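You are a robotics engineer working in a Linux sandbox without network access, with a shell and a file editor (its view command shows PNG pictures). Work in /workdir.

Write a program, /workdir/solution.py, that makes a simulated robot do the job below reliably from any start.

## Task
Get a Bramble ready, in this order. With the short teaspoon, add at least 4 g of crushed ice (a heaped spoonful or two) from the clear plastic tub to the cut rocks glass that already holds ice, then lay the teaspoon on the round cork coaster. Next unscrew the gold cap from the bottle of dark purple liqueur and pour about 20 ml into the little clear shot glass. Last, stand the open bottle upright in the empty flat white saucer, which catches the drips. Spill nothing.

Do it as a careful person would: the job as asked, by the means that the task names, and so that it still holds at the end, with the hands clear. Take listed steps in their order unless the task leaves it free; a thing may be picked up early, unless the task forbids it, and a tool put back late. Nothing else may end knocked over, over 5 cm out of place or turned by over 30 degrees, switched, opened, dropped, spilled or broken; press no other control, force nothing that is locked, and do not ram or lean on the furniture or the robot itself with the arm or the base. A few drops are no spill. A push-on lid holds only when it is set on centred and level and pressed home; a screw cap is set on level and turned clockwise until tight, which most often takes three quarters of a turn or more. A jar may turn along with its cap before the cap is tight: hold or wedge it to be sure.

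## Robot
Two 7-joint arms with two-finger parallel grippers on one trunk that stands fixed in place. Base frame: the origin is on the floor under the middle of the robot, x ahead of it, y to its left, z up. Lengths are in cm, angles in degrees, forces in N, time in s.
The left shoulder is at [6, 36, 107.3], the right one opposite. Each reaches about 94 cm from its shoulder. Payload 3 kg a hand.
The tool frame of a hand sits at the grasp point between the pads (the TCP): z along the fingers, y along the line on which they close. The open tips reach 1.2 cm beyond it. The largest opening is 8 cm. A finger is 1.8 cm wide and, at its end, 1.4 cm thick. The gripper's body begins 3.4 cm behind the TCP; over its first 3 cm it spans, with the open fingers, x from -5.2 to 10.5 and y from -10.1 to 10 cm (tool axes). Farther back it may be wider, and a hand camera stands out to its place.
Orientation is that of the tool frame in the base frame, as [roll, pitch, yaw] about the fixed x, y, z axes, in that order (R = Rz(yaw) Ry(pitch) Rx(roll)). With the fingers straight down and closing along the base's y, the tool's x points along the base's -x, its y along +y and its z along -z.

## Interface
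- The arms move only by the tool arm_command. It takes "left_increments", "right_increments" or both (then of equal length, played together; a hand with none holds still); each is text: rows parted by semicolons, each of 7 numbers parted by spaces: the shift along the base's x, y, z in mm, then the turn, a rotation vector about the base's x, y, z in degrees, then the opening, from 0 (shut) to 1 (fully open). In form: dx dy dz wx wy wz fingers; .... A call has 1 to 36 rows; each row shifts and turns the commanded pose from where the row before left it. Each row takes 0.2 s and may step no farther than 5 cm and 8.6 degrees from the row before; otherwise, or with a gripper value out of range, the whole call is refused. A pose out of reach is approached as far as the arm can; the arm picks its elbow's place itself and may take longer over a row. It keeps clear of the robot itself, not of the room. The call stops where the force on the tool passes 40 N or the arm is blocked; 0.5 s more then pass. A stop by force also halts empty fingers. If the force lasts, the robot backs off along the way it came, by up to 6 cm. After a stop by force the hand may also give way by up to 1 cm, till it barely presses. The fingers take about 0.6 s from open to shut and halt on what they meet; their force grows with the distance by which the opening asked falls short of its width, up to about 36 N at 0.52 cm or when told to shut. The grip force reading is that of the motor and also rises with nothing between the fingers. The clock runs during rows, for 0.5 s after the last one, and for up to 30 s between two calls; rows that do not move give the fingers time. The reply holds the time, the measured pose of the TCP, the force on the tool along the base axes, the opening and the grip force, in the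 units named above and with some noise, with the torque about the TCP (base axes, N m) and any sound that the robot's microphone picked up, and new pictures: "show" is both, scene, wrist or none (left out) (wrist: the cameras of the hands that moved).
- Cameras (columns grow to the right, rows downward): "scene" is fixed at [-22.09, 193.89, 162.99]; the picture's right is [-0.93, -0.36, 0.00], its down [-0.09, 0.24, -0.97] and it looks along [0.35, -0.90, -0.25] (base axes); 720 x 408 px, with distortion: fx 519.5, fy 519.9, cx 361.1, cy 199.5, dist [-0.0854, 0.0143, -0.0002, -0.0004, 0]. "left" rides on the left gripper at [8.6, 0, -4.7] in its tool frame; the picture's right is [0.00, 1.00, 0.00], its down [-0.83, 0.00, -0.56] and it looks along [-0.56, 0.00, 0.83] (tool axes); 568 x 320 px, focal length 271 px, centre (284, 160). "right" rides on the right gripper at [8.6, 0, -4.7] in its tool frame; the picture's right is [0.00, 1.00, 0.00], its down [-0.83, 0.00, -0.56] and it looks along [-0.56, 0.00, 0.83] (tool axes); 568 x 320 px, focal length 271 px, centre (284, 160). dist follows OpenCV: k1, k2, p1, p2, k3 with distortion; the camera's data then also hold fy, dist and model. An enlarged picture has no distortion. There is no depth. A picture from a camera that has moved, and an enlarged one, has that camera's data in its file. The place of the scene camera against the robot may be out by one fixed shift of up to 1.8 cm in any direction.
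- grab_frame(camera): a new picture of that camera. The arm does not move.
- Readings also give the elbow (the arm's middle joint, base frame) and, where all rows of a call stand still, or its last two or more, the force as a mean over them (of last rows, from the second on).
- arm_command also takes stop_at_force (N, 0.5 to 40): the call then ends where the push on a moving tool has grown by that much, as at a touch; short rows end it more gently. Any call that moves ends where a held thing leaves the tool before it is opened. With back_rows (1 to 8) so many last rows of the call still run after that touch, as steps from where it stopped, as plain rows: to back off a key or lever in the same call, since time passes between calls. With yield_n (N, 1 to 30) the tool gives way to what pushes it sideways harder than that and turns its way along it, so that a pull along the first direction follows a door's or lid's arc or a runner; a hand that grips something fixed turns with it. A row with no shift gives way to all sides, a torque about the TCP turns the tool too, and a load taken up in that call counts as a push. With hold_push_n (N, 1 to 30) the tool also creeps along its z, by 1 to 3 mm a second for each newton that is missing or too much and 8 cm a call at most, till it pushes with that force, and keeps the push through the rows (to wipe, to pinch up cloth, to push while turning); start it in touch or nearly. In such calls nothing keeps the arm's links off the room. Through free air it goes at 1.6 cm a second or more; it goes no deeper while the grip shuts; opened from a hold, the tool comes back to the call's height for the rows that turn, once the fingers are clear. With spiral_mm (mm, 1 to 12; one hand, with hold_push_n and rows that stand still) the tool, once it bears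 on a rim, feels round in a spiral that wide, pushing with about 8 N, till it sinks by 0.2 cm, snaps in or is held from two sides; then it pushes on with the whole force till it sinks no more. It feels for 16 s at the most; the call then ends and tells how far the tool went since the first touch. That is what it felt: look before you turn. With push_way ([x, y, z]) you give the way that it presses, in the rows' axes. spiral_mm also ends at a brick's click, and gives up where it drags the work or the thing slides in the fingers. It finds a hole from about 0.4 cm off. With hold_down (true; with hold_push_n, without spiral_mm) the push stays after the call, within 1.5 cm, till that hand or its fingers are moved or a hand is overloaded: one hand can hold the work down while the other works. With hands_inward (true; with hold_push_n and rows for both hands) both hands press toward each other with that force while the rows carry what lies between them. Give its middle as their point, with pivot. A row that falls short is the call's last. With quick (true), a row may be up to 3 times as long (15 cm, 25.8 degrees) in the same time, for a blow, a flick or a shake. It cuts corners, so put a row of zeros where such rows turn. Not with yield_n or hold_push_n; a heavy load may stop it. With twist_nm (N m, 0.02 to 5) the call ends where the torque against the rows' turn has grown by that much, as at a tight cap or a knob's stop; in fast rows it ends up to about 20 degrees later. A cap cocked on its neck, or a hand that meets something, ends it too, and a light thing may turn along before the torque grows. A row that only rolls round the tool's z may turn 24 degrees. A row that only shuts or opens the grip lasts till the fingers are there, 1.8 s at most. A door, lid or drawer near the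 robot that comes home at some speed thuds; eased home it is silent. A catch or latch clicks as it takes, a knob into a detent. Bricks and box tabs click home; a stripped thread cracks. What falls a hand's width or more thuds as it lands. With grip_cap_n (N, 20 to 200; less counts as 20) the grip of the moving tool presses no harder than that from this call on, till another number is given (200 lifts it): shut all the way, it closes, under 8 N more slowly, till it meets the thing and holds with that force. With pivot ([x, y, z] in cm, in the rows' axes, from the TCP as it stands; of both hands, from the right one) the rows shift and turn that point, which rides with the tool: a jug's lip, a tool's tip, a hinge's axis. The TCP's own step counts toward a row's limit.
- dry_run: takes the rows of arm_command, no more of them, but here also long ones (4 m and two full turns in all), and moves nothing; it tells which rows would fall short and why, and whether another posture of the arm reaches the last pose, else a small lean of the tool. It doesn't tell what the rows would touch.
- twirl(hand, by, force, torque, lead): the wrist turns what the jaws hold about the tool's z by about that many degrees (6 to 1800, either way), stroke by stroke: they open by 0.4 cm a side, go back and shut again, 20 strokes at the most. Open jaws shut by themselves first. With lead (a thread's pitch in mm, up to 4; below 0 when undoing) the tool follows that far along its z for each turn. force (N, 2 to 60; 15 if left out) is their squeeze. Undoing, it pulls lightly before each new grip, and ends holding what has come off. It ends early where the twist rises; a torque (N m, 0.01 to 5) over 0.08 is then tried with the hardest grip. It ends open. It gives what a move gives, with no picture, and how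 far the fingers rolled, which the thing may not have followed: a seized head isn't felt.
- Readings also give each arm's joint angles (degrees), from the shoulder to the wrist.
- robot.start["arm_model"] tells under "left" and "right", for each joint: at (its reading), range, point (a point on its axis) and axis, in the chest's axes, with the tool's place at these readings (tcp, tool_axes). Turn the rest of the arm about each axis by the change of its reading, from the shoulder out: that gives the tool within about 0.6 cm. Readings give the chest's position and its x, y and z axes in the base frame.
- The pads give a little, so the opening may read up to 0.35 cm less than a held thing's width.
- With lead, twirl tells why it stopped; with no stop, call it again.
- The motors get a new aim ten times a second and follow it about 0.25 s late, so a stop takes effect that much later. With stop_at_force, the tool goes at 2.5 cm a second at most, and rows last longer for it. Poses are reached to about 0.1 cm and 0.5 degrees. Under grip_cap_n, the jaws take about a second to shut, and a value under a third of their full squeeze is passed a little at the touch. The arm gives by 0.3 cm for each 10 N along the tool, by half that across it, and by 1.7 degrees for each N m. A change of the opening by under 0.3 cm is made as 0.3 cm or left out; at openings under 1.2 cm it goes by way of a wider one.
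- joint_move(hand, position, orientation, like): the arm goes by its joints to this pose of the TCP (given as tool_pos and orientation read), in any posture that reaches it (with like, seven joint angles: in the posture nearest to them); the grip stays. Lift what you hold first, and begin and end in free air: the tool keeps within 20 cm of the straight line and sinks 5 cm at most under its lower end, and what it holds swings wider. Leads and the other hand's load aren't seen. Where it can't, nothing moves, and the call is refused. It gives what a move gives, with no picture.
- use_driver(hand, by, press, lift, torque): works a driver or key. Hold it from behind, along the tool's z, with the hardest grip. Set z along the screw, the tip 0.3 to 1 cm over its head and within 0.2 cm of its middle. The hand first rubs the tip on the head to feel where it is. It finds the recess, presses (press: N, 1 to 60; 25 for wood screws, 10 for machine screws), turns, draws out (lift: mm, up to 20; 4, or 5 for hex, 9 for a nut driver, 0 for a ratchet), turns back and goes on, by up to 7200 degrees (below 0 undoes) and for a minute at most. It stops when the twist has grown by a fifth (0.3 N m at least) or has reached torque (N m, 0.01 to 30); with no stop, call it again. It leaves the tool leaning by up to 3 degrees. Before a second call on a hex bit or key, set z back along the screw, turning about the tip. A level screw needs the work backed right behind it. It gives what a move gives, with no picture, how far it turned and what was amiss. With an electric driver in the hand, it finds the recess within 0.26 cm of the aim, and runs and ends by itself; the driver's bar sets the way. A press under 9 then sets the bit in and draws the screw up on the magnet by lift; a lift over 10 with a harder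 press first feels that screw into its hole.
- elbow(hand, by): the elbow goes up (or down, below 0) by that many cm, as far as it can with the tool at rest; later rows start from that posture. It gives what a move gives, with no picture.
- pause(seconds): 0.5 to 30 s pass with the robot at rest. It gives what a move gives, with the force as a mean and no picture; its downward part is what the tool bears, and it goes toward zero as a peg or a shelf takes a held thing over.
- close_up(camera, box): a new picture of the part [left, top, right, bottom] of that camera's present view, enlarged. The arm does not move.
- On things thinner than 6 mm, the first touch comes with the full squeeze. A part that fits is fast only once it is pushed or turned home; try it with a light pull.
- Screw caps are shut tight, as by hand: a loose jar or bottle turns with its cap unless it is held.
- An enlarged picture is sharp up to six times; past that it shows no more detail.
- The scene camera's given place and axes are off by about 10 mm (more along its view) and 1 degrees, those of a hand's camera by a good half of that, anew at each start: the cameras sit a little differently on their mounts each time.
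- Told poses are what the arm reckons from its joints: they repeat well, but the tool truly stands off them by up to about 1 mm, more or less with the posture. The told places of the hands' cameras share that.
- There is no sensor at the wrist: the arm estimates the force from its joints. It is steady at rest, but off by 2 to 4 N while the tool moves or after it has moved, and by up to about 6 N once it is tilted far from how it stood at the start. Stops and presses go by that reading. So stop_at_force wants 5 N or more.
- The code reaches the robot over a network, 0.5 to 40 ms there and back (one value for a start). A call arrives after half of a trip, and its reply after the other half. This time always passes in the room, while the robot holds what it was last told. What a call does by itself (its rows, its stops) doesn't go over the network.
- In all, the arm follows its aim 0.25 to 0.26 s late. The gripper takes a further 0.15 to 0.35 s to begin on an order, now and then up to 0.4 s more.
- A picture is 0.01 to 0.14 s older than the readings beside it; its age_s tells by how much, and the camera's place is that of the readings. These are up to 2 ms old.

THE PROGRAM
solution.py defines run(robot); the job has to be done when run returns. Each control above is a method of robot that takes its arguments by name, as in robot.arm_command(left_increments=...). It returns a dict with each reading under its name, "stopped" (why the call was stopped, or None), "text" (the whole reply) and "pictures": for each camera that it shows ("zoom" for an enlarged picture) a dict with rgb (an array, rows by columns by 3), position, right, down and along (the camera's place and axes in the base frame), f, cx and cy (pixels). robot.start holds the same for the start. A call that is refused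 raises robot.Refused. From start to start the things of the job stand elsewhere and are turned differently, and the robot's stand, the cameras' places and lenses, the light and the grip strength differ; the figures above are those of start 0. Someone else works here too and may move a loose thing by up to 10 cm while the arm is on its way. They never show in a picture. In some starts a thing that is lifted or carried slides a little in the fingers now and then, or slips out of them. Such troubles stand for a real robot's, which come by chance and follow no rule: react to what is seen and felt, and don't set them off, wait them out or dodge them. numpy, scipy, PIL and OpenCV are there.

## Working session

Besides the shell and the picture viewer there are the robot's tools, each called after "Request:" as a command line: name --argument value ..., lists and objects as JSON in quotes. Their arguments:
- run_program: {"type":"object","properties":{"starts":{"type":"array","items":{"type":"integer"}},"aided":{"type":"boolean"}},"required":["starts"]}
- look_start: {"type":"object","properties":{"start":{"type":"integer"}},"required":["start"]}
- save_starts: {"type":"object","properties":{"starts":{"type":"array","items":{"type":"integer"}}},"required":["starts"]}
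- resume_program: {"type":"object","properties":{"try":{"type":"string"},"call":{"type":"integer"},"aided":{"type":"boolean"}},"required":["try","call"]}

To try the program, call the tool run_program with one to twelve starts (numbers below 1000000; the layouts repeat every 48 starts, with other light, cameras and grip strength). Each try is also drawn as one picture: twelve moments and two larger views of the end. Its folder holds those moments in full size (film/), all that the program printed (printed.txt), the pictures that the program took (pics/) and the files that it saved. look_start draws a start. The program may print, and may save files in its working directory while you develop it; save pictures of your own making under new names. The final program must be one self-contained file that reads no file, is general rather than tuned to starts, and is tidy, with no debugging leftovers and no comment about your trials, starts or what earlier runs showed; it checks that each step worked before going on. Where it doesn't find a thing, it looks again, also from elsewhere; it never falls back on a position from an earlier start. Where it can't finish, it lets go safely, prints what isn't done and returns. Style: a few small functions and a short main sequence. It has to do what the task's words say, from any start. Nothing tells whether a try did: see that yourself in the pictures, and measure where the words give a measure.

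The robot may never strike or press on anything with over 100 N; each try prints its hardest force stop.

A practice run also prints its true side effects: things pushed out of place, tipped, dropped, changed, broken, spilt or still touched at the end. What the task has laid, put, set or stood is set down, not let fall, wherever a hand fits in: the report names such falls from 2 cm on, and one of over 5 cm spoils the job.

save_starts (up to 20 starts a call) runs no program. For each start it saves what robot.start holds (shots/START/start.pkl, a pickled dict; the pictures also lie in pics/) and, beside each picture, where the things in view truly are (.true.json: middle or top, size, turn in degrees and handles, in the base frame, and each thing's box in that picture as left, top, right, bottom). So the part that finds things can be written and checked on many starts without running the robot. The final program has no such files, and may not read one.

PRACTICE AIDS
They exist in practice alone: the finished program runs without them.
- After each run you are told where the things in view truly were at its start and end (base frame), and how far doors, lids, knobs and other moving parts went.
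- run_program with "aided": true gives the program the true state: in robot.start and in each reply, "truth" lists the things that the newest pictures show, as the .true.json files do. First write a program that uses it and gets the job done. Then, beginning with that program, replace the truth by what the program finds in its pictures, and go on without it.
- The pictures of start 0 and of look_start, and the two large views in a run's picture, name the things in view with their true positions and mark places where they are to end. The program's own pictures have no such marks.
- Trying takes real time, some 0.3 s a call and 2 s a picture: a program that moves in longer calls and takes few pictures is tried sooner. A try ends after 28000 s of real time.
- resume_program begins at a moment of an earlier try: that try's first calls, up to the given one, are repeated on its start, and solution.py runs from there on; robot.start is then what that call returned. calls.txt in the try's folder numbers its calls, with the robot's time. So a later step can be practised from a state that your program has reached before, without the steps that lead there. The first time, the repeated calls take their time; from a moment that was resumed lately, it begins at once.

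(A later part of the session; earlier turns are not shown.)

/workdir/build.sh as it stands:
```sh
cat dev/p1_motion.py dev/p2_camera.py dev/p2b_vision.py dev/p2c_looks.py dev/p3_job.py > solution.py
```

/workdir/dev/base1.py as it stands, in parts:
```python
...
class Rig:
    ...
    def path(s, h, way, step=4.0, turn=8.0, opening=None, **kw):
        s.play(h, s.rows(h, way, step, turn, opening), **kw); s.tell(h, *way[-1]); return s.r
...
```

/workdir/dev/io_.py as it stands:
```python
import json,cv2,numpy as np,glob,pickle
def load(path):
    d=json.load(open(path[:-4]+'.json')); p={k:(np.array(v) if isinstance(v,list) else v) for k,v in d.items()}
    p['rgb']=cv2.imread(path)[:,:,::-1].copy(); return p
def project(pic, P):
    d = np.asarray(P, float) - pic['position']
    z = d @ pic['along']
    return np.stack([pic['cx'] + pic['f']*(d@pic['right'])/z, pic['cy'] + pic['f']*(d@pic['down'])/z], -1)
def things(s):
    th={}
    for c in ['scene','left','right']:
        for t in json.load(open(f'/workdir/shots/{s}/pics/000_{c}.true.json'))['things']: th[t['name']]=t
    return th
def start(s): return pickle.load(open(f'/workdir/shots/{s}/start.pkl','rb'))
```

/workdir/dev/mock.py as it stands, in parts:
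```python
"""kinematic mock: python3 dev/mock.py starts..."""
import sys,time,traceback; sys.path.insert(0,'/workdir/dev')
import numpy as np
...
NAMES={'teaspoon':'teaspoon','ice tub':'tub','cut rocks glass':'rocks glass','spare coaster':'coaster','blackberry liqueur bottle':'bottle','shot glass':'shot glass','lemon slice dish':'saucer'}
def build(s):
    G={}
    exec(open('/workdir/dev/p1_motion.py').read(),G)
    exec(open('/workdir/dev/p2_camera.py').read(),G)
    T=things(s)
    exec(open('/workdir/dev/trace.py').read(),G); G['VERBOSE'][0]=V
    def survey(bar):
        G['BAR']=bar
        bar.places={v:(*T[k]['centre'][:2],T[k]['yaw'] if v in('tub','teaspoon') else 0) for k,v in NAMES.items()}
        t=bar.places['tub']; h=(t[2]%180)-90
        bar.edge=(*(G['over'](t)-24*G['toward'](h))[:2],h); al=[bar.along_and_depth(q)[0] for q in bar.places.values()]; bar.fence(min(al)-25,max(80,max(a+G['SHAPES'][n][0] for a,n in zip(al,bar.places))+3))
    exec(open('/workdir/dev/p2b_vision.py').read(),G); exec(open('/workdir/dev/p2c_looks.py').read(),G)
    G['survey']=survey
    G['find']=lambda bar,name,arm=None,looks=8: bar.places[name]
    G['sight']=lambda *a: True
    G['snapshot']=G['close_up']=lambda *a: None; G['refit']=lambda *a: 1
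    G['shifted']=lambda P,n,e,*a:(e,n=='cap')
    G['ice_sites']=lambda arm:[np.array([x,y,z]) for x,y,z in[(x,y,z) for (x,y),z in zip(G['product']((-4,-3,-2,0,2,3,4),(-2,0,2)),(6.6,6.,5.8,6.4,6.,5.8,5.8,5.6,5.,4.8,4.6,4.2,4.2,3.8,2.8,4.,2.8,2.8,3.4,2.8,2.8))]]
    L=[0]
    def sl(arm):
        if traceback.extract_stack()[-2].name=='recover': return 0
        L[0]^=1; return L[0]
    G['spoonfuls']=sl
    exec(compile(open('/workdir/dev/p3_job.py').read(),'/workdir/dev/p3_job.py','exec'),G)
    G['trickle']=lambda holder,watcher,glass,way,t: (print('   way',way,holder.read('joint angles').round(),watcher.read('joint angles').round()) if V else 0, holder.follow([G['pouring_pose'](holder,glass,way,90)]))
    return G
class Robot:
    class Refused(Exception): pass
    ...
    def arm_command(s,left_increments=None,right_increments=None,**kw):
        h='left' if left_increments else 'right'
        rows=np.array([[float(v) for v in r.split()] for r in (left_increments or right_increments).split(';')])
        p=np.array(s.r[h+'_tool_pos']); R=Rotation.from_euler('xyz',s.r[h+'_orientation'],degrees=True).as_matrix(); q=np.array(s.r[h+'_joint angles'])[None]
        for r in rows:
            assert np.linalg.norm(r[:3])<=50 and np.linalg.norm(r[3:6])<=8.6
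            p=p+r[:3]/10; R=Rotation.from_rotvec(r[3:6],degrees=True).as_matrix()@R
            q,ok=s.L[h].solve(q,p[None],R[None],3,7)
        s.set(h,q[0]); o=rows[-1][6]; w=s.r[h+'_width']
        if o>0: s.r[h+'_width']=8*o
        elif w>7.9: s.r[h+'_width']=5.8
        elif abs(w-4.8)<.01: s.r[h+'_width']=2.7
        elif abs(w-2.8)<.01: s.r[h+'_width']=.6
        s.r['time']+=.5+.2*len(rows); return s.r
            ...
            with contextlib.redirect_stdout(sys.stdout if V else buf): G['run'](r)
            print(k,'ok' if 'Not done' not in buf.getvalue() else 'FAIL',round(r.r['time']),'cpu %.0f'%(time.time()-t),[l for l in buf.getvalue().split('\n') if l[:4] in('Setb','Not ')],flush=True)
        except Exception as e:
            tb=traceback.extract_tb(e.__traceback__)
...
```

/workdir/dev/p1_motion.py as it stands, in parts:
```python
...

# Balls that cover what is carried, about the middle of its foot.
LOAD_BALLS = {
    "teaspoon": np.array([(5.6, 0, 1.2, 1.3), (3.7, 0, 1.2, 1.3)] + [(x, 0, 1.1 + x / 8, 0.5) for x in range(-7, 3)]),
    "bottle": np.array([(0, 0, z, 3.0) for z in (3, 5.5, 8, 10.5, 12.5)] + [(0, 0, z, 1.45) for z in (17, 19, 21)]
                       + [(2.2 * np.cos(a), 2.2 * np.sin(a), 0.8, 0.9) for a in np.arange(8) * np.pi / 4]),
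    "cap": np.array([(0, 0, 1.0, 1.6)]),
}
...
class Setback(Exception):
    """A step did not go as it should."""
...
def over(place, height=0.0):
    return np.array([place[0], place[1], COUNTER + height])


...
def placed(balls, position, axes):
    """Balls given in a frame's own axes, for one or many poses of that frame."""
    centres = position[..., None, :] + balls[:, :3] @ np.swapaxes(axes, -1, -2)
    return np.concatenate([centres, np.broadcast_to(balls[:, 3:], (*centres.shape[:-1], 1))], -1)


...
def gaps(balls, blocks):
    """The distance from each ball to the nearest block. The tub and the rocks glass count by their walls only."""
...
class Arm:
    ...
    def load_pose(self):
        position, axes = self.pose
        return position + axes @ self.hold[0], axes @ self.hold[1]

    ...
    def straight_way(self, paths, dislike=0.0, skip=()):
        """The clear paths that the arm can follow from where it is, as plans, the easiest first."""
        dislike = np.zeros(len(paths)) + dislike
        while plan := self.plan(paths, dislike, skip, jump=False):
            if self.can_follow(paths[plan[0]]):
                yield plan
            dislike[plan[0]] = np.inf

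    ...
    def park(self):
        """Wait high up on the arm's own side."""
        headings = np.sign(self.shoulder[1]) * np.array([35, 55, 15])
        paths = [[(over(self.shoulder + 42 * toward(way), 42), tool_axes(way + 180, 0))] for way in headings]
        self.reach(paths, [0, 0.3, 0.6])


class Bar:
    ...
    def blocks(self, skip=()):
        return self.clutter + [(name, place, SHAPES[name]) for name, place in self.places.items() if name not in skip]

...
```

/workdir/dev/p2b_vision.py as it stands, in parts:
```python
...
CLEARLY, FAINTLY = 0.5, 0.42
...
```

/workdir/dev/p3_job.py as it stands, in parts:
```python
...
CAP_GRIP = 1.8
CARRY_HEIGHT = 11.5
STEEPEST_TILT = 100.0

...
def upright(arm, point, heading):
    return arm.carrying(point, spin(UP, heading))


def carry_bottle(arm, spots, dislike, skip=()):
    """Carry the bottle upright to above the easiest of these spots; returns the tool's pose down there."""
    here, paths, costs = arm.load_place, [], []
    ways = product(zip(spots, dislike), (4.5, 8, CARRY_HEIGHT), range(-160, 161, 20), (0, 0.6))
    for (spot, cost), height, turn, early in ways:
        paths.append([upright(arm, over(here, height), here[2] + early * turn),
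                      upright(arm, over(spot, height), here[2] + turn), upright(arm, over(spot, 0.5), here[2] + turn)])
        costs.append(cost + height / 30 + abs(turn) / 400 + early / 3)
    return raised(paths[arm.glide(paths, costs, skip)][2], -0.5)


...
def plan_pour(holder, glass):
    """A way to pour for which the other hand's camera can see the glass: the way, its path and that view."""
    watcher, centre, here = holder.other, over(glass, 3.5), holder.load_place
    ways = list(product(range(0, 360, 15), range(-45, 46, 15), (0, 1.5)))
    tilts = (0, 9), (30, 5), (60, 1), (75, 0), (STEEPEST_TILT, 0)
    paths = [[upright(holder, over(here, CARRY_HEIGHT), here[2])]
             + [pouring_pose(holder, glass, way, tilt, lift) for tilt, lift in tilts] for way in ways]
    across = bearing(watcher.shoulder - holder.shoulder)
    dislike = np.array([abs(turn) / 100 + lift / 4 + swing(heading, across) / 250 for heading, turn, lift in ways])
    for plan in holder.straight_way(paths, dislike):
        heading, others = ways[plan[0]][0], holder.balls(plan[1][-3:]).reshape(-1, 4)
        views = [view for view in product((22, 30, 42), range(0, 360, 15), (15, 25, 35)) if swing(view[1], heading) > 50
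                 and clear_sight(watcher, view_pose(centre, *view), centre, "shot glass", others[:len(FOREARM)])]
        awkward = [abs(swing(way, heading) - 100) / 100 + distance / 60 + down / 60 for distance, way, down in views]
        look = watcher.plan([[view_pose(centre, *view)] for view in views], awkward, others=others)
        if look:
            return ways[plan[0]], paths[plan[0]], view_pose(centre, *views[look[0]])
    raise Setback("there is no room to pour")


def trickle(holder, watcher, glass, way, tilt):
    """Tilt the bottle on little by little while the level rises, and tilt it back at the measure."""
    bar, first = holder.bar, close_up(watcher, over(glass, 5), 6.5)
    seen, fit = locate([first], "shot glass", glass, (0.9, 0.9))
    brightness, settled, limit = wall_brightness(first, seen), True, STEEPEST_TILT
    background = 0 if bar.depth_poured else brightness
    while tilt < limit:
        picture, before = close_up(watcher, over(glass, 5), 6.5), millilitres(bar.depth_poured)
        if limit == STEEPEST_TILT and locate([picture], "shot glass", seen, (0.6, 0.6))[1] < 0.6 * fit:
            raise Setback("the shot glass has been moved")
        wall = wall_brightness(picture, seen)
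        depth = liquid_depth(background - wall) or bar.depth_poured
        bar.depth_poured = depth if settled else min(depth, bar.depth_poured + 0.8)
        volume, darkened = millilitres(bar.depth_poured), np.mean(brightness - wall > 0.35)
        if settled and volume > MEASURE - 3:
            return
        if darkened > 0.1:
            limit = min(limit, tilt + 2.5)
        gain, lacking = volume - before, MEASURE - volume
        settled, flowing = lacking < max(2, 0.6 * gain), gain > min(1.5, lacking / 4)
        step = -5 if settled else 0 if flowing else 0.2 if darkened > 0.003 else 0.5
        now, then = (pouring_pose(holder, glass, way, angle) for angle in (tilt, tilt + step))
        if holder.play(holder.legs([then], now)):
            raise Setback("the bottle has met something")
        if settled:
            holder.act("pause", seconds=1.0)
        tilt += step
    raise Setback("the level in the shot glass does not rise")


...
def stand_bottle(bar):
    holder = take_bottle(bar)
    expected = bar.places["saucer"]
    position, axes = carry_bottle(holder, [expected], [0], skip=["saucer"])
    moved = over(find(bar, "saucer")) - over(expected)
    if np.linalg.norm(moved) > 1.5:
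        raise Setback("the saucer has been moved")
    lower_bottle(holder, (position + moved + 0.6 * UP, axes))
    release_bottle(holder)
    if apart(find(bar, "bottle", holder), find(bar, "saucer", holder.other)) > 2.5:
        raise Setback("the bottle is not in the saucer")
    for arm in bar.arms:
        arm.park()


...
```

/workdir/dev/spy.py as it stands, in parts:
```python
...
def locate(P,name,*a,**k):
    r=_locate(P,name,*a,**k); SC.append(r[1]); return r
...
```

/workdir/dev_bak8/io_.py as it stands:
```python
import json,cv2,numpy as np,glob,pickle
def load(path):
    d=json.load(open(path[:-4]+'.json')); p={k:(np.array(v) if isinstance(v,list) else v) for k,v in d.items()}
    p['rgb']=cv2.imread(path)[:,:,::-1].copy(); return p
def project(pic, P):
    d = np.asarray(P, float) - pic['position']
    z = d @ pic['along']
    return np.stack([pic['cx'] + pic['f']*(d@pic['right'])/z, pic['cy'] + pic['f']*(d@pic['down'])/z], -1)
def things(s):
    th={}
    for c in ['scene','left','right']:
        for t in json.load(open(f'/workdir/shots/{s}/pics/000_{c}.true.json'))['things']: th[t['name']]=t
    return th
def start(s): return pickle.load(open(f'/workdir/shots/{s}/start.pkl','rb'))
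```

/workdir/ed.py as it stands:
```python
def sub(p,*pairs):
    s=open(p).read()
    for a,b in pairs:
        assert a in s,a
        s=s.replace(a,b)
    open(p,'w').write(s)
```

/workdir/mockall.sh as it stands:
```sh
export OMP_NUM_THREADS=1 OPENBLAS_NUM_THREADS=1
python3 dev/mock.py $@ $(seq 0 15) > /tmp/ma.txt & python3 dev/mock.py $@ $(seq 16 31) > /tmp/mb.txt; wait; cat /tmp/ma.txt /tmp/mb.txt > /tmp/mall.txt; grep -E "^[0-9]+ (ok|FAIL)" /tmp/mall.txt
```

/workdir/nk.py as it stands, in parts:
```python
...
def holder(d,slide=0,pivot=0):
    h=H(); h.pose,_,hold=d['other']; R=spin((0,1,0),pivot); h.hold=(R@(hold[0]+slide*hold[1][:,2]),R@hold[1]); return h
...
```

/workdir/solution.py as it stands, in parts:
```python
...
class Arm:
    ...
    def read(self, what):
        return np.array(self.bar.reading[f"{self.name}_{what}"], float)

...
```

View /workdir/v/a.png

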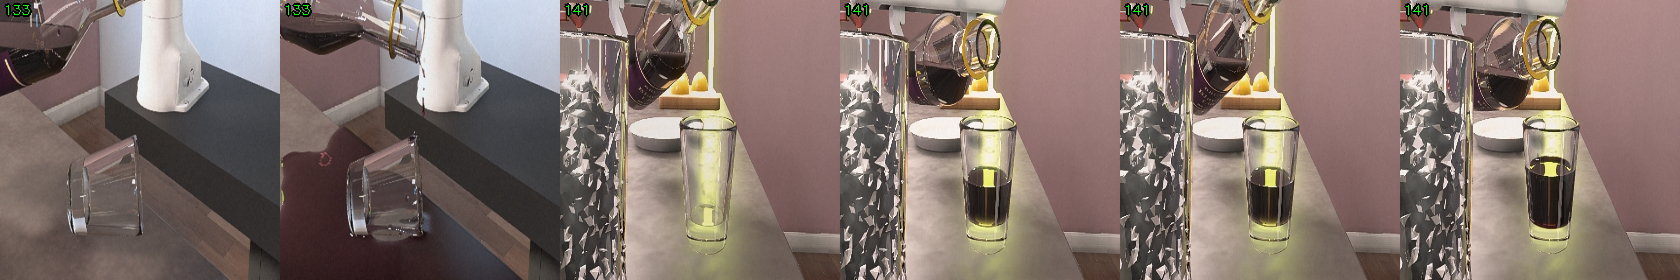

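```bash
cd /workdir; rm -rf dev_bak9; cp -r dev dev_bak9; (export OMP_NUM_THREADS=1 OPENBLAS_NUM_THREADS=1; true); python3 - <<'E'
from ed import sub
sub('dev/p1_motion.py',
("""# Balls that cover what is carried, about the middle of its foot.
""","""# Balls that cover what is carried, about the middle of its foot. The bottle may slide down as far as its shoulder.
"""),
("""                       + [(2.2 * np.cos(a), 2.2 * np.sin(a), 0.8, 0.9) for a in np.arange(8) * np.pi / 4]),
""","""                       + [(2.2 * np.cos(angle), 2.2 * np.sin(angle), 0.8 - slide, 0.9)
                          for angle in np.arange(8) * np.pi / 4 for slide in (0, 4)]),
"""))
sub('dev/p3_job.py',
("CARRY_HEIGHT = 11.5\n","CARRY_HEIGHTS = (4.5, 7.0, 11.5, 15.0)\n"),
("def carry_bottle(arm, spots, dislike, skip=()):","def carry_bottle(arm, spots, dislike, skip=(), heights=CARRY_HEIGHTS):"),
("ways = product(zip(spots, dislike), (4.5, 8, CARRY_HEIGHT), range","ways = product(zip(spots, dislike), heights, range"),
("tilts = (0, 9), (30, 5),","tilts = (0, 12), (30, 6),"),
("over(here, CARRY_HEIGHT), here[2])]","over(here, max(CARRY_HEIGHTS)), here[2])]"),
("""carry_bottle(holder, [expected], [0], skip=["saucer"])""","""carry_bottle(holder, [expected], [0], skip=["saucer"], heights=CARRY_HEIGHTS[1:])"""),
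("""    seen, fit = locate([first], "shot glass", glass, (0.9, 0.9))
""","""    seen, fit = locate([first], "shot glass", glass, (0.9, 0.9))
    if fit < FAINTLY:
        raise Setback("the shot glass does not stand upright under the bottle")
"""),
("""        if darkened > 0.1:
            limit = min(limit, tilt + 2.5)
""","""        if darkened > 0.1 and limit == STEEPEST_TILT:
            limit = tilt + 2.5
"""))
E
grep -n "CARRY_HEIGHT" dev/*.py; cp /tmp/mall.txt /tmp/mall_old.txt; time bash mockall.sh
```

```text
dev/p3_job.py:297:CARRY_HEIGHTS = (4.5, 7.0, 11.5, 15.0)
dev/p3_job.py:325:def carry_bottle(arm, spots, dislike, skip=(), heights=CARRY_HEIGHTS):
dev/p3_job.py:480:    paths = [[upright(holder, over(here, max(CARRY_HEIGHTS)), here[2])]
dev/p3_job.py:555:    position, axes = carry_bottle(holder, [expected], [0], skip=["saucer"], heights=CARRY_HEIGHTS[1:])
0 FAIL 680 cpu 22 ['Setback: the cap clings to the fingers.', 'Setback: the cap clings to the fingers.', 'Setback: the cap clings to the fingers.', 'Setback: the cap clings to the fingers.', 'Setback: the cap clings to the fingers.', 'Setback: the cap clings to the fingers.', 'Setback: the cap clings to the fingers.', 'Setback: the cap clings to the fingers.', 'Setback: the cap clings to the fingers.', 'Not done: putting the cap down, pouring the liqueur, standing the bottle in the saucer.']
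1 FAIL 703 cpu 28 ['Setback: the cap clings to the fingers.', 'Setback: the cap clings to the fingers.', 'Setback: the cap clings to the fingers.', 'Setback: the cap clings to the fingers.', 'Setback: the cap clings to the fingers.', 'Setback: the cap clings to the fingers.', 'Setback: the cap clings to the fingers.', 'Setback: the cap clings to the fingers.', 'Setback: the cap clings to the fingers.', 'Not done: putting the cap down, pouring the liqueur, standing the bottle in the saucer.']
2 FAIL 665 cpu 18 ['Setback: the cap clings to the fingers.', 'Setback: the cap clings to the fingers.', 'Setback: the cap clings to the fingers.', 'Setback: the cap clings to the fingers.', 'Setback: the cap clings to the fingers.', 'Setback: the cap clings to the fingers.', 'Setback: the cap clings to the fingers.', 'Setback: the cap clings to the fingers.', 'Setback: the cap clings to the fingers.', 'Not done: putting the cap down, pouring the liqueur, standing the bottle in the saucer.']
3 FAIL 686 cpu 27 ['Setback: the cap clings to the fingers.', 'Setback: the cap clings to the fingers.', 'Setback: the cap clings to the fingers.', 'Setback: the cap clings to the fingers.', 'Setback: the cap clings to the fingers.', 'Setback: the cap clings to the fingers.', 'Setback: the cap clings to the fingers.', 'Setback: the cap clings to the fingers.', 'Setback: the cap clings to the fingers.', 'Not done: putting the cap down, pouring the liqueur, standing the bottle in the saucer.']
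4 FAIL 714 cpu 22 ['Setback: the cap clings to the fingers.', 'Setback: the cap clings to the fingers.', 'Setback: the cap clings to the fingers.', 'Setback: the cap clings to the fingers.', 'Setback: the cap clings to the fingers.', 'Setback: the cap clings to the fingers.', 'Setback: the cap clings to the fingers.', 'Setback: the cap clings to the fingers.', 'Setback: the cap clings to the fingers.', 'Not done: putting the cap down, pouring the liqueur, standing the bottle in the saucer.']
5 FAIL 706 cpu 23 ['Setback: the cap clings to the fingers.', 'Setback: the cap clings to the fingers.', 'Setback: the cap clings to the fingers.', 'Setback: the cap clings to the fingers.', 'Setback: the cap clings to the fingers.', 'Setback: the cap clings to the fingers.', 'Setback: the cap clings to the fingers.', 'Setback: the cap clings to the fingers.', 'Setback: the cap clings to the fingers.', 'Not done: putting the cap down, pouring the liqueur, standing the bottle in the saucer.']
6 FAIL 717 cpu 28 ['Setback: the cap clings to the fingers.', 'Setback: the cap clings to the fingers.', 'Setback: the cap clings to the fingers.', 'Setback: the cap clings to the fingers.', 'Setback: the cap clings to the fingers.', 'Setback: the cap clings to the fingers.', 'Setback: the cap clings to the fingers.', 'Setback: the cap clings to the fingers.', 'Setback: the cap clings to the fingers.', 'Not done: putting the cap down, pouring the liqueur, standing the bottle in the saucer.']
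7 FAIL 719 cpu 25 ['Setback: the cap clings to the fingers.', 'Setback: the cap clings to the fingers.', 'Setback: the cap clings to the fingers.', 'Setback: the cap clings to the fingers.', 'Setback: the cap clings to the fingers.', 'Setback: the cap clings to the fingers.', 'Setback: the cap clings to the fingers.', 'Setback: the cap clings to the fingers.', 'Setback: the cap clings to the fingers.', 'Not done: putting the cap down, pouring the liqueur, standing the bottle in the saucer.']
8 FAIL 697 cpu 25 ['Setback: the left arm has no clear way.', 'Setback: the cap clings to the fingers.', 'Setback: the cap clings to the fingers.', 'Setback: the cap clings to the fingers.', 'Setback: the cap clings to the fingers.', 'Setback: the cap clings to the fingers.', 'Setback: the cap clings to the fingers.', 'Setback: the cap clings to the fingers.', 'Setback: the cap clings to the fingers.', 'Not done: putting the cap down, pouring the liqueur, standing the bottle in the saucer.']
9 FAIL 718 cpu 24 ['Setback: the cap clings to the fingers.', 'Setback: the cap clings to the fingers.', 'Setback: the cap clings to the fingers.', 'Setback: the cap clings to the fingers.', 'Setback: the cap clings to the fingers.', 'Setback: the cap clings to the fingers.', 'Setback: the cap clings to the fingers.', 'Setback: the cap clings to the fingers.', 'Setback: the cap clings to the fingers.', 'Not done: putting the cap down, pouring the liqueur, standing the bottle in the saucer.']
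10 FAIL 716 cpu 24 ['Setback: the cap clings to the fingers.', 'Setback: the cap clings to the fingers.', 'Setback: the cap clings to the fingers.', 'Setback: the cap clings to the fingers.', 'Setback: the cap clings to the fingers.', 'Setback: the cap clings to the fingers.', 'Setback: the cap clings to the fingers.', 'Setback: the cap clings to the fingers.', 'Setback: the cap clings to the fingers.', 'Not done: putting the cap down, pouring the liqueur, standing the bottle in the saucer.']
11 FAIL 688 cpu 18 ['Setback: the cap clings to the fingers.', 'Setback: the cap clings to the fingers.', 'Setback: the cap clings to the fingers.', 'Setback: the cap clings to the fingers.', 'Setback: the cap clings to the fingers.', 'Setback: the cap clings to the fingers.', 'Setback: the cap clings to the fingers.', 'Setback: the cap clings to the fingers.', 'Setback: the cap clings to the fingers.', 'Not done: putting the cap down, pouring the liqueur, standing the bottle in the saucer.']
12 FAIL 202 cpu 24 ['Setback: the right arm has no clear way.', 'Setback: the right arm has no clear way.', 'Setback: the right arm has no clear way.', 'Setback: the right arm has no clear way.', 'Setback: the right arm has no clear way.', 'Setback: the right arm has no clear way.', 'Setback: the right arm has no clear way.', 'Setback: the right arm has no clear way.', 'Setback: the right arm has no clear way.', 'Not done: unscrewing the cap, putting the cap down, pouring the liqueur, standing the bottle in the saucer.']
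13 FAIL 666 cpu 19 ['Setback: the cap clings to the fingers.', 'Setback: the cap clings to the fingers.', 'Setback: the cap clings to the fingers.', 'Setback: the cap clings to the fingers.', 'Setback: the cap clings to the fingers.', 'Setback: the cap clings to the fingers.', 'Setback: the cap clings to the fingers.', 'Setback: the cap clings to the fingers.', 'Setback: the cap clings to the fingers.', 'Not done: putting the cap down, pouring the liqueur, standing the bottle in the saucer.']
14 FAIL 711 cpu 19 ['Setback: the cap clings to the fingers.', 'Setback: the cap clings to the fingers.', 'Setback: the cap clings to the fingers.', 'Setback: the cap clings to the fingers.', 'Setback: the cap clings to the fingers.', 'Setback: the cap clings to the fingers.', 'Setback: the cap clings to the fingers.', 'Setback: the cap clings to the fingers.', 'Setback: the cap clings to the fingers.', 'Not done: putting the cap down, pouring the liqueur, standing the bottle in the saucer.']
15 FAIL 676 cpu 15 ['Setback: the cap clings to the fingers.', 'Setback: the cap clings to the fingers.', 'Setback: the cap clings to the fingers.', 'Setback: the cap clings to the fingers.', 'Setback: the cap clings to the fingers.', 'Setback: the cap clings to the fingers.', 'Setback: the cap clings to the fingers.', 'Setback: the cap clings to the fingers.', 'Setback: the cap clings to the fingers.', 'Not done: putting the cap down, pouring the liqueur, standing the bottle in the saucer.']
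16 FAIL 706 cpu 24 ['Setback: the cap clings to the fingers.', 'Setback: the cap clings to the fingers.', 'Setback: the cap clings to the fingers.', 'Setback: the cap clings to the fingers.', 'Setback: the cap clings to the fingers.', 'Setback: the cap clings to the fingers.', 'Setback: the cap clings to the fingers.', 'Setback: the cap clings to the fingers.', 'Setback: the cap clings to the fingers.', 'Not done: putting the cap down, pouring the liqueur, standing the bottle in the saucer.']
17 FAIL 710 cpu 24 ['Setback: the cap clings to the fingers.', 'Setback: the cap clings to the fingers.', 'Setback: the cap clings to the fingers.', 'Setback: the cap clings to the fingers.', 'Setback: the cap clings to the fingers.', 'Setback: the cap clings to the fingers.', 'Setback: the cap clings to the fingers.', 'Setback: the cap clings to the fingers.', 'Setback: the cap clings to the fingers.', 'Not done: putting the cap down, pouring the liqueur, standing the bottle in the saucer.']
18 FAIL 672 cpu 16 ['Setback: the cap clings to the fingers.', 'Setback: the cap clings to the fingers.', 'Setback: the cap clings to the fingers.', 'Setback: the cap clings to the fingers.', 'Setback: the cap clings to the fingers.', 'Setback: the cap clings to the fingers.', 'Setback: the cap clings to the fingers.', 'Setback: the cap clings to the fingers.', 'Setback: the cap clings to the fingers.', 'Not done: putting the cap down, pouring the liqueur, standing the bottle in the saucer.']
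19 FAIL 676 cpu 18 ['Setback: the cap clings to the fingers.', 'Setback: the cap clings to the fingers.', 'Setback: the cap clings to the fingers.', 'Setback: the cap clings to the fingers.', 'Setback: the cap clings to the fingers.', 'Setback: the cap clings to the fingers.', 'Setback: the cap clings to the fingers.', 'Setback: the cap clings to the fingers.', 'Setback: the cap clings to the fingers.', 'Not done: putting the cap down, pouring the liqueur, standing the bottle in the saucer.']
20 FAIL 678 cpu 23 ['Setback: the cap clings to the fingers.', 'Setback: the cap clings to the fingers.', 'Setback: the cap clings to the fingers.', 'Setback: the cap clings to the fingers.', 'Setback: the cap clings to the fingers.', 'Setback: the cap clings to the fingers.', 'Setback: the cap clings to the fingers.', 'Setback: the cap clings to the fingers.', 'Setback: the cap clings to the fingers.', 'Not done: putting the cap down, pouring the liqueur, standing the bottle in the saucer.']
21 FAIL 674 cpu 22 ['Setback: the cap clings to the fingers.', 'Setback: the cap clings to the fingers.', 'Setback: the cap clings to the fingers.', 'Setback: the cap clings to the fingers.', 'Setback: the cap clings to the fingers.', 'Setback: the cap clings to the fingers.', 'Setback: the cap clings to the fingers.', 'Setback: the cap clings to the fingers.', 'Setback: the cap clings to the fingers.', 'Not done: putting the cap down, pouring the liqueur, standing the bottle in the saucer.']
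22 FAIL 712 cpu 25 ['Setback: the cap clings to the fingers.', 'Setback: the cap clings to the fingers.', 'Setback: the cap clings to the fingers.', 'Setback: the cap clings to the fingers.', 'Setback: the cap clings to the fingers.', 'Setback: the cap clings to the fingers.', 'Setback: the cap clings to the fingers.', 'Setback: the cap clings to the fingers.', 'Setback: the cap clings to the fingers.', 'Not done: putting the cap down, pouring the liqueur, standing the bottle in the saucer.']
23 FAIL 676 cpu 22 ['Setback: the cap clings to the fingers.', 'Setback: the cap clings to the fingers.', 'Setback: the cap clings to the fingers.', 'Setback: the cap clings to the fingers.', 'Setback: the cap clings to the fingers.', 'Setback: the cap clings to the fingers.', 'Setback: the cap clings to the fingers.', 'Setback: the cap clings to the fingers.', 'Setback: the cap clings to the fingers.', 'Not done: putting the cap down, pouring the liqueur, standing the bottle in the saucer.']
24 FAIL 712 cpu 24 ['Setback: the cap clings to the fingers.', 'Setback: the cap clings to the fingers.', 'Setback: the cap clings to the fingers.', 'Setback: the cap clings to the fingers.', 'Setback: the cap clings to the fingers.', 'Setback: the cap clings to the fingers.', 'Setback: the cap clings to the fingers.', 'Setback: the cap clings to the fingers.', 'Setback: the cap clings to the fingers.', 'Not done: putting the cap down, pouring the liqueur, standing the bottle in the saucer.']
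25 FAIL 672 cpu 18 ['Setback: the cap clings to the fingers.', 'Setback: the cap clings to the fingers.', 'Setback: the cap clings to the fingers.', 'Setback: the cap clings to the fingers.', 'Setback: the cap clings to the fingers.', 'Setback: the cap clings to the fingers.', 'Setback: the cap clings to the fingers.', 'Setback: the cap clings to the fingers.', 'Setback: the cap clings to the fingers.', 'Not done: putting the cap down, pouring the liqueur, standing the bottle in the saucer.']
26 FAIL 707 cpu 22 ['Setback: the cap clings to the fingers.', 'Setback: the cap clings to the fingers.', 'Setback: the cap clings to the fingers.', 'Setback: the cap clings to the fingers.', 'Setback: the cap clings to the fingers.', 'Setback: the cap clings to the fingers.', 'Setback: the cap clings to the fingers.', 'Setback: the cap clings to the fingers.', 'Setback: the cap clings to the fingers.', 'Not done: putting the cap down, pouring the liqueur, standing the bottle in the saucer.']
27 FAIL 675 cpu 15 ['Setback: the cap clings to the fingers.', 'Setback: the cap clings to the fingers.', 'Setback: the cap clings to the fingers.', 'Setback: the cap clings to the fingers.', 'Setback: the cap clings to the fingers.', 'Setback: the cap clings to the fingers.', 'Setback: the cap clings to the fingers.', 'Setback: the cap clings to the fingers.', 'Setback: the cap clings to the fingers.', 'Not done: putting the cap down, pouring the liqueur, standing the bottle in the saucer.']
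28 FAIL 706 cpu 23 ['Setback: the cap clings to the fingers.', 'Setback: the cap clings to the fingers.', 'Setback: the cap clings to the fingers.', 'Setback: the cap clings to the fingers.', 'Setback: the cap clings to the fingers.', 'Setback: the cap clings to the fingers.', 'Setback: the cap clings to the fingers.', 'Setback: the cap clings to the fingers.', 'Setback: the cap clings to the fingers.', 'Not done: putting the cap down, pouring the liqueur, standing the bottle in the saucer.']
29 FAIL 678 cpu 19 ['Setback: the cap clings to the fingers.', 'Setback: the cap clings to the fingers.', 'Setback: the cap clings to the fingers.', 'Setback: the cap clings to the fingers.', 'Setback: the cap clings to the fingers.', 'Setback: the cap clings to the fingers.', 'Setback: the cap clings to the fingers.', 'Setback: the cap clings to the fingers.', 'Setback: the cap clings to the fingers.', 'Not done: putting the cap down, pouring the liqueur, standing the bottle in the saucer.']
30 FAIL 677 cpu 17 ['Setback: the cap clings to the fingers.', 'Setback: the cap clings to the fingers.', 'Setback: the cap clings to the fingers.', 'Setback: the cap clings to the fingers.', 'Setback: the cap clings to the fingers.', 'Setback: the cap clings to the fingers.', 'Setback: the cap clings to the fingers.', 'Setback: the cap clings to the fingers.', 'Setback: the cap clings to the fingers.', 'Not done: putting the cap down, pouring the liqueur, standing the bottle in the saucer.']
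31 FAIL 692 cpu 21 ['Setback: the cap clings to the fingers.', 'Setback: the cap clings to the fingers.', 'Setback: the cap clings to the fingers.', 'Setback: the cap clings to the fingers.', 'Setback: the cap clings to the fingers.', 'Setback: the cap clings to the fingers.', 'Setback: the cap clings to the fingers.', 'Setback: the cap clings to the fingers.', 'Setback: the cap clings to the fingers.', 'Not done: putting the cap down, pouring the liqueur, standing the bottle in the saucer.']
real	6m2.057s
user	11m22.123s
sys	0m6.104s
```

```bash
cd /workdir; grep -E "^(12|8) " /tmp/mall_old.txt | cut -c1-200; python3 - <<'E'
from ed import sub
sub('dev/mock.py',
("elif abs(w-4.8)<.01: s.r[h+'_width']=2.7","elif abs(w-4.8)<.01: s.r[h+'_width']=2.7 if p[2]>105 else 0"),
("    return G\nclass","""    if os.environ.get('BOTTLE'):
        def skip(bar):
            bar.places['teaspoon']=(*bar.places['coaster'][:2],90)
            for a in bar.arms: a.park()
        G['STEPS']['adding the ice']=skip; del G['STEPS']['laying the teaspoon on the coaster']
    cb=G['carry_bottle']
    def carry(arm,*a,**k):
        r=cb(arm,*a,**k); print('Carry %.1f'%(arm.load_pose[0][2]-90)); return r
    G['carry_bottle']=carry
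    return G
class"""),
("import sys,time,traceback;","import os,sys,time,traceback,collections;"),
("[l for l in buf.getvalue().split('\\n') if l[:4] in('Setb','Not ')],flush","dict(collections.Counter(l[:45] for l in buf.getvalue().split('\\n') if l[:4] in('Setb','Not '))),[l[6:] for l in buf.getvalue().split('\\n') if l[:5]=='Carry'],flush"),
("open('/workdir/dev/p1_motion.py')","open(D+'/p1_motion.py')"),
("compile(open('/workdir/dev/p3_job.py')","compile(open(D+'/p3_job.py')"),
("def build(s):","D=os.environ.get('DEV','/workdir/dev')\ndef build(s):"))
E
export OMP_NUM_THREADS=1 OPENBLAS_NUM_THREADS=1 BOTTLE=1; (DEV=/workdir/dev_bak9 python3 dev/mock.py 12 8 37 &  python3 dev/mock.py 12 8 37 | sed 's/^/new /'; wait); python3 - <<'E'
import sys; sys.path.insert(0,'/workdir/dev')
from io_ import things
for k,t in things(12).items(): print(k,t['centre'],t['yaw'])
E
```

```text
8 ok 292 cpu 25 ['Setback: the left arm has no clear way.']
12 ok 268 cpu 20 []
12 ok 152 cpu 6 {} ['11.5', '4.5']
8 ok 178 cpu 11 {'Setback: the left arm has no clear way.': 1} ['8.0', '8.0', '8.0']
37 ok 152 cpu 6 {} ['8.0', '8.0']
new 12 FAIL 73 cpu 14 {'Setback: the right arm has no clear way.': 9, 'Not done: unscrewing the cap, putting the cap': 1} []
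new 8 ok 175 cpu 11 {'Setback: the left arm has no clear way.': 1} ['7.0', '7.0', '15.0']
new 37 ok 154 cpu 6 {} ['11.5', '7.0']
teaspoon [59.4, 31.9, 90.7] 123.0
ice tub [75.0, 29.9, 94.3] -91.0
cut rocks glass [73.6, 12.6, 94.8] 88.0
spare coaster [63.3, 49.9, 90.3] -19.0
blackberry liqueur bottle [79.4, -18.3, 101.1] 15.0
shot glass [64.4, 2.5, 93.0] 134.0
lemon slice dish [65.2, -40.6, 90.9] -1.0
lid [79.4, -18.3, 111.6] 15.0
steel shaker [94.5, -22.5, 99.8] 90.0
spirit measure [89.5, -12.5, 95.4] 90.0
bar spoon [86.6, -29.5, 91.4] 91.0
```

```bash
cd /workdir; cp dev_bak9/p1_motion.py dev/p1_motion.py; python3 - <<'E'
from ed import sub
sub('dev/p3_job.py',
("def carry_bottle(arm, spots, dislike, skip=(), heights=CARRY_HEIGHTS):",
'''def tight_if_slid(arm, poses):
    """Whether the bottle would meet something at these poses, had it slid down in the fingers to its shoulder."""
    slid = placed(LOAD_BALLS["bottle"] - (0, 0, 4, 0), *arm.hold)
    return gaps(placed(slid, *map(np.array, zip(*poses))), arm.bar.blocks()).min() < 0.8


def carry_bottle(arm, spots, dislike, skip=()):'''),
("""    ways = product(zip(spots, dislike), heights, range(-160, 161, 20), (0, 0.6))
    for (spot, cost), height, turn, early in ways:
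        paths.append([upright(arm, over(here, height), here[2] + early * turn),
                      upright(arm, over(spot, height), here[2] + turn), upright(arm, over(spot, 0.5), here[2] + turn)])
        costs.append(cost + height / 30 + abs(turn) / 400 + early / 3)
""","""    for (spot, cost), height in product(zip(spots, dislike), CARRY_HEIGHTS):
        start, end = over(here, height), over(spot, height)
        tight = tight_if_slid(arm, [upright(arm, point, here[2]) for point in np.linspace(start, end, 30)])
        for turn, early in product(range(-160, 161, 20), (0, 0.6)):
            paths.append([upright(arm, start, here[2] + early * turn), upright(arm, end, here[2] + turn),
                          upright(arm, over(spot, 0.5), here[2] + turn)])
            costs.append(cost + 4 * tight + height / 30 + abs(turn) / 400 + early / 3)
"""),
(""", skip=["saucer"], heights=CARRY_HEIGHTS[1:])""",""", skip=["saucer"])"""),
("""    for plan in holder.straight_way(paths, dislike):
        heading, others""","""    dislike += [tight_if_slid(holder, path[1:]) for path in paths]
    for plan in holder.straight_way(paths, dislike):
        heading, others"""))
E
diff dev_bak9/p3_job.py dev/p3_job.py; awk 'length>120' dev/p*.py; export OMP_NUM_THREADS=1 OPENBLAS_NUM_THREADS=1 BOTTLE=1; time (python3 dev/mock.py $(seq 0 21) > /tmp/ma.txt & python3 dev/mock.py $(seq 22 43) > /tmp/mb.txt; wait); cat /tmp/ma.txt /tmp/mb.txt | cut -c1-200
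```

```text
297c297
< CARRY_HEIGHT = 11.5
---
> CARRY_HEIGHTS = (4.5, 7.0, 11.5, 15.0)
324a325,330
> def tight_if_slid(arm, poses):
>     """Whether the bottle would meet something at these poses, had it slid down in the fingers to its shoulder."""
>     slid = placed(LOAD_BALLS["bottle"] - (0, 0, 4, 0), *arm.hold)
>     return gaps(placed(slid, *map(np.array, zip(*poses))), arm.bar.blocks()).min() < 0.8
> 
> 
328,332c334,340
<     ways = product(zip(spots, dislike), (4.5, 8, CARRY_HEIGHT), range(-160, 161, 20), (0, 0.6))
<     for (spot, cost), height, turn, early in ways:
<         paths.append([upright(arm, over(here, height), here[2] + early * turn),
<                       upright(arm, over(spot, height), here[2] + turn), upright(arm, over(spot, 0.5), here[2] + turn)])
<         costs.append(cost + height / 30 + abs(turn) / 400 + early / 3)
---
>     for (spot, cost), height in product(zip(spots, dislike), CARRY_HEIGHTS):
>         start, end = over(here, height), over(spot, height)
>         tight = tight_if_slid(arm, [upright(arm, point, here[2]) for point in np.linspace(start, end, 30)])
>         for turn, early in product(range(-160, 161, 20), (0, 0.6)):
>             paths.append([upright(arm, start, here[2] + early * turn), upright(arm, end, here[2] + turn),
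>                           upright(arm, over(spot, 0.5), here[2] + turn)])
>             costs.append(cost + 4 * tight + height / 30 + abs(turn) / 400 + early / 3)
479,480c487,488
<     tilts = (0, 9), (30, 5), (60, 1), (75, 0), (STEEPEST_TILT, 0)
<     paths = [[upright(holder, over(here, CARRY_HEIGHT), here[2])]
---
>     tilts = (0, 12), (30, 6), (60, 1), (75, 0), (STEEPEST_TILT, 0)
>     paths = [[upright(holder, over(here, max(CARRY_HEIGHTS)), here[2])]
483a492
>     dislike += [tight_if_slid(holder, path[1:]) for path in paths]
498a508,509
>     if fit < FAINTLY:
>         raise Setback("the shot glass does not stand upright under the bottle")
511,512c522,523
<         if darkened > 0.1:
<             limit = min(limit, tilt + 2.5)
---
>         if darkened > 0.1 and limit == STEEPEST_TILT:
>             limit = tilt + 2.5
0 ok 155 cpu 7 {} ['4.5', '11.5']
1 ok 149 cpu 7 {} ['4.5', '7.0']
2 ok 147 cpu 6 {} ['4.5', '7.0']
3 ok 153 cpu 6 {} ['4.5', '7.0']
4 ok 156 cpu 6 {} ['11.5', '11.5']
5 ok 150 cpu 6 {} ['4.5', '7.0']
6 ok 153 cpu 7 {} ['7.0', '7.0']
7 ok 156 cpu 6 {} ['11.5', '7.0']
8 ok 175 cpu 11 {'Setback: the left arm has no clear way.': 1} ['7.0', '7.0', '15.0']
9 ok 155 cpu 7 {} ['4.5', '7.0']
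10 ok 158 cpu 6 {} ['11.5', '11.5']
11 ok 155 cpu 6 {} ['11.5', '7.0']
12 ok 154 cpu 7 {} ['11.5', '7.0']
13 ok 151 cpu 6 {} ['4.5', '7.0']
14 ok 150 cpu 6 {} ['4.5', '7.0']
15 ok 148 cpu 6 {} ['4.5', '7.0']
16 ok 150 cpu 6 {} ['4.5', '7.0']
17 ok 148 cpu 6 {} ['4.5', '7.0']
18 ok 150 cpu 6 {} ['11.5', '7.0']
19 ok 148 cpu 6 {} ['4.5', '7.0']
20 ok 152 cpu 6 {} ['4.5', '7.0']
21 ok 155 cpu 6 {} ['11.5', '7.0']
22 ok 156 cpu 7 {} ['11.5', '11.5']
23 ok 151 cpu 6 {} ['4.5', '7.0']
24 ok 151 cpu 7 {} ['4.5', '7.0']
25 ok 149 cpu 7 {} ['4.5', '7.0']
26 ok 147 cpu 6 {} ['4.5', '7.0']
27 ok 152 cpu 6 {} ['4.5', '7.0']
28 ok 152 cpu 7 {} ['4.5', '7.0']
29 ok 152 cpu 6 {} ['4.5', '7.0']
30 ok 155 cpu 6 {} ['11.5', '7.0']
31 ok 150 cpu 7 {} ['4.5', '7.0']
32 ok 156 cpu 6 {} ['11.5', '7.0']
33 ok 150 cpu 6 {} ['4.5', '7.0']
34 ok 153 cpu 6 {} ['11.5', '7.0']
35 ok 159 cpu 6 {} ['11.5', '7.0']
36 ok 150 cpu 7 {} ['4.5', '7.0']
37 ok 154 cpu 6 {} ['11.5', '7.0']
38 ok 149 cpu 6 {} ['4.5', '7.0']
39 ok 150 cpu 6 {} ['4.5', '7.0']
40 ok 154 cpu 6 {} ['11.5', '7.0']
41 ok 151 cpu 6 {} ['4.5', '7.0']
42 ok 155 cpu 6 {} ['11.5', '7.0']
43 ok 156 cpu 6 {} ['11.5', '7.0']
real	2m23.415s
user	4m35.168s
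sys	0m3.772s
```

```bash
cd /workdir; bash build.sh; cp solution.py final_v6.py; python3 -m pyflakes solution.py 2>/dev/null; python3 -c "import ast;ast.parse(open('solution.py').read())"; wc -l solution.py
```

```text
1548 solution.py
```

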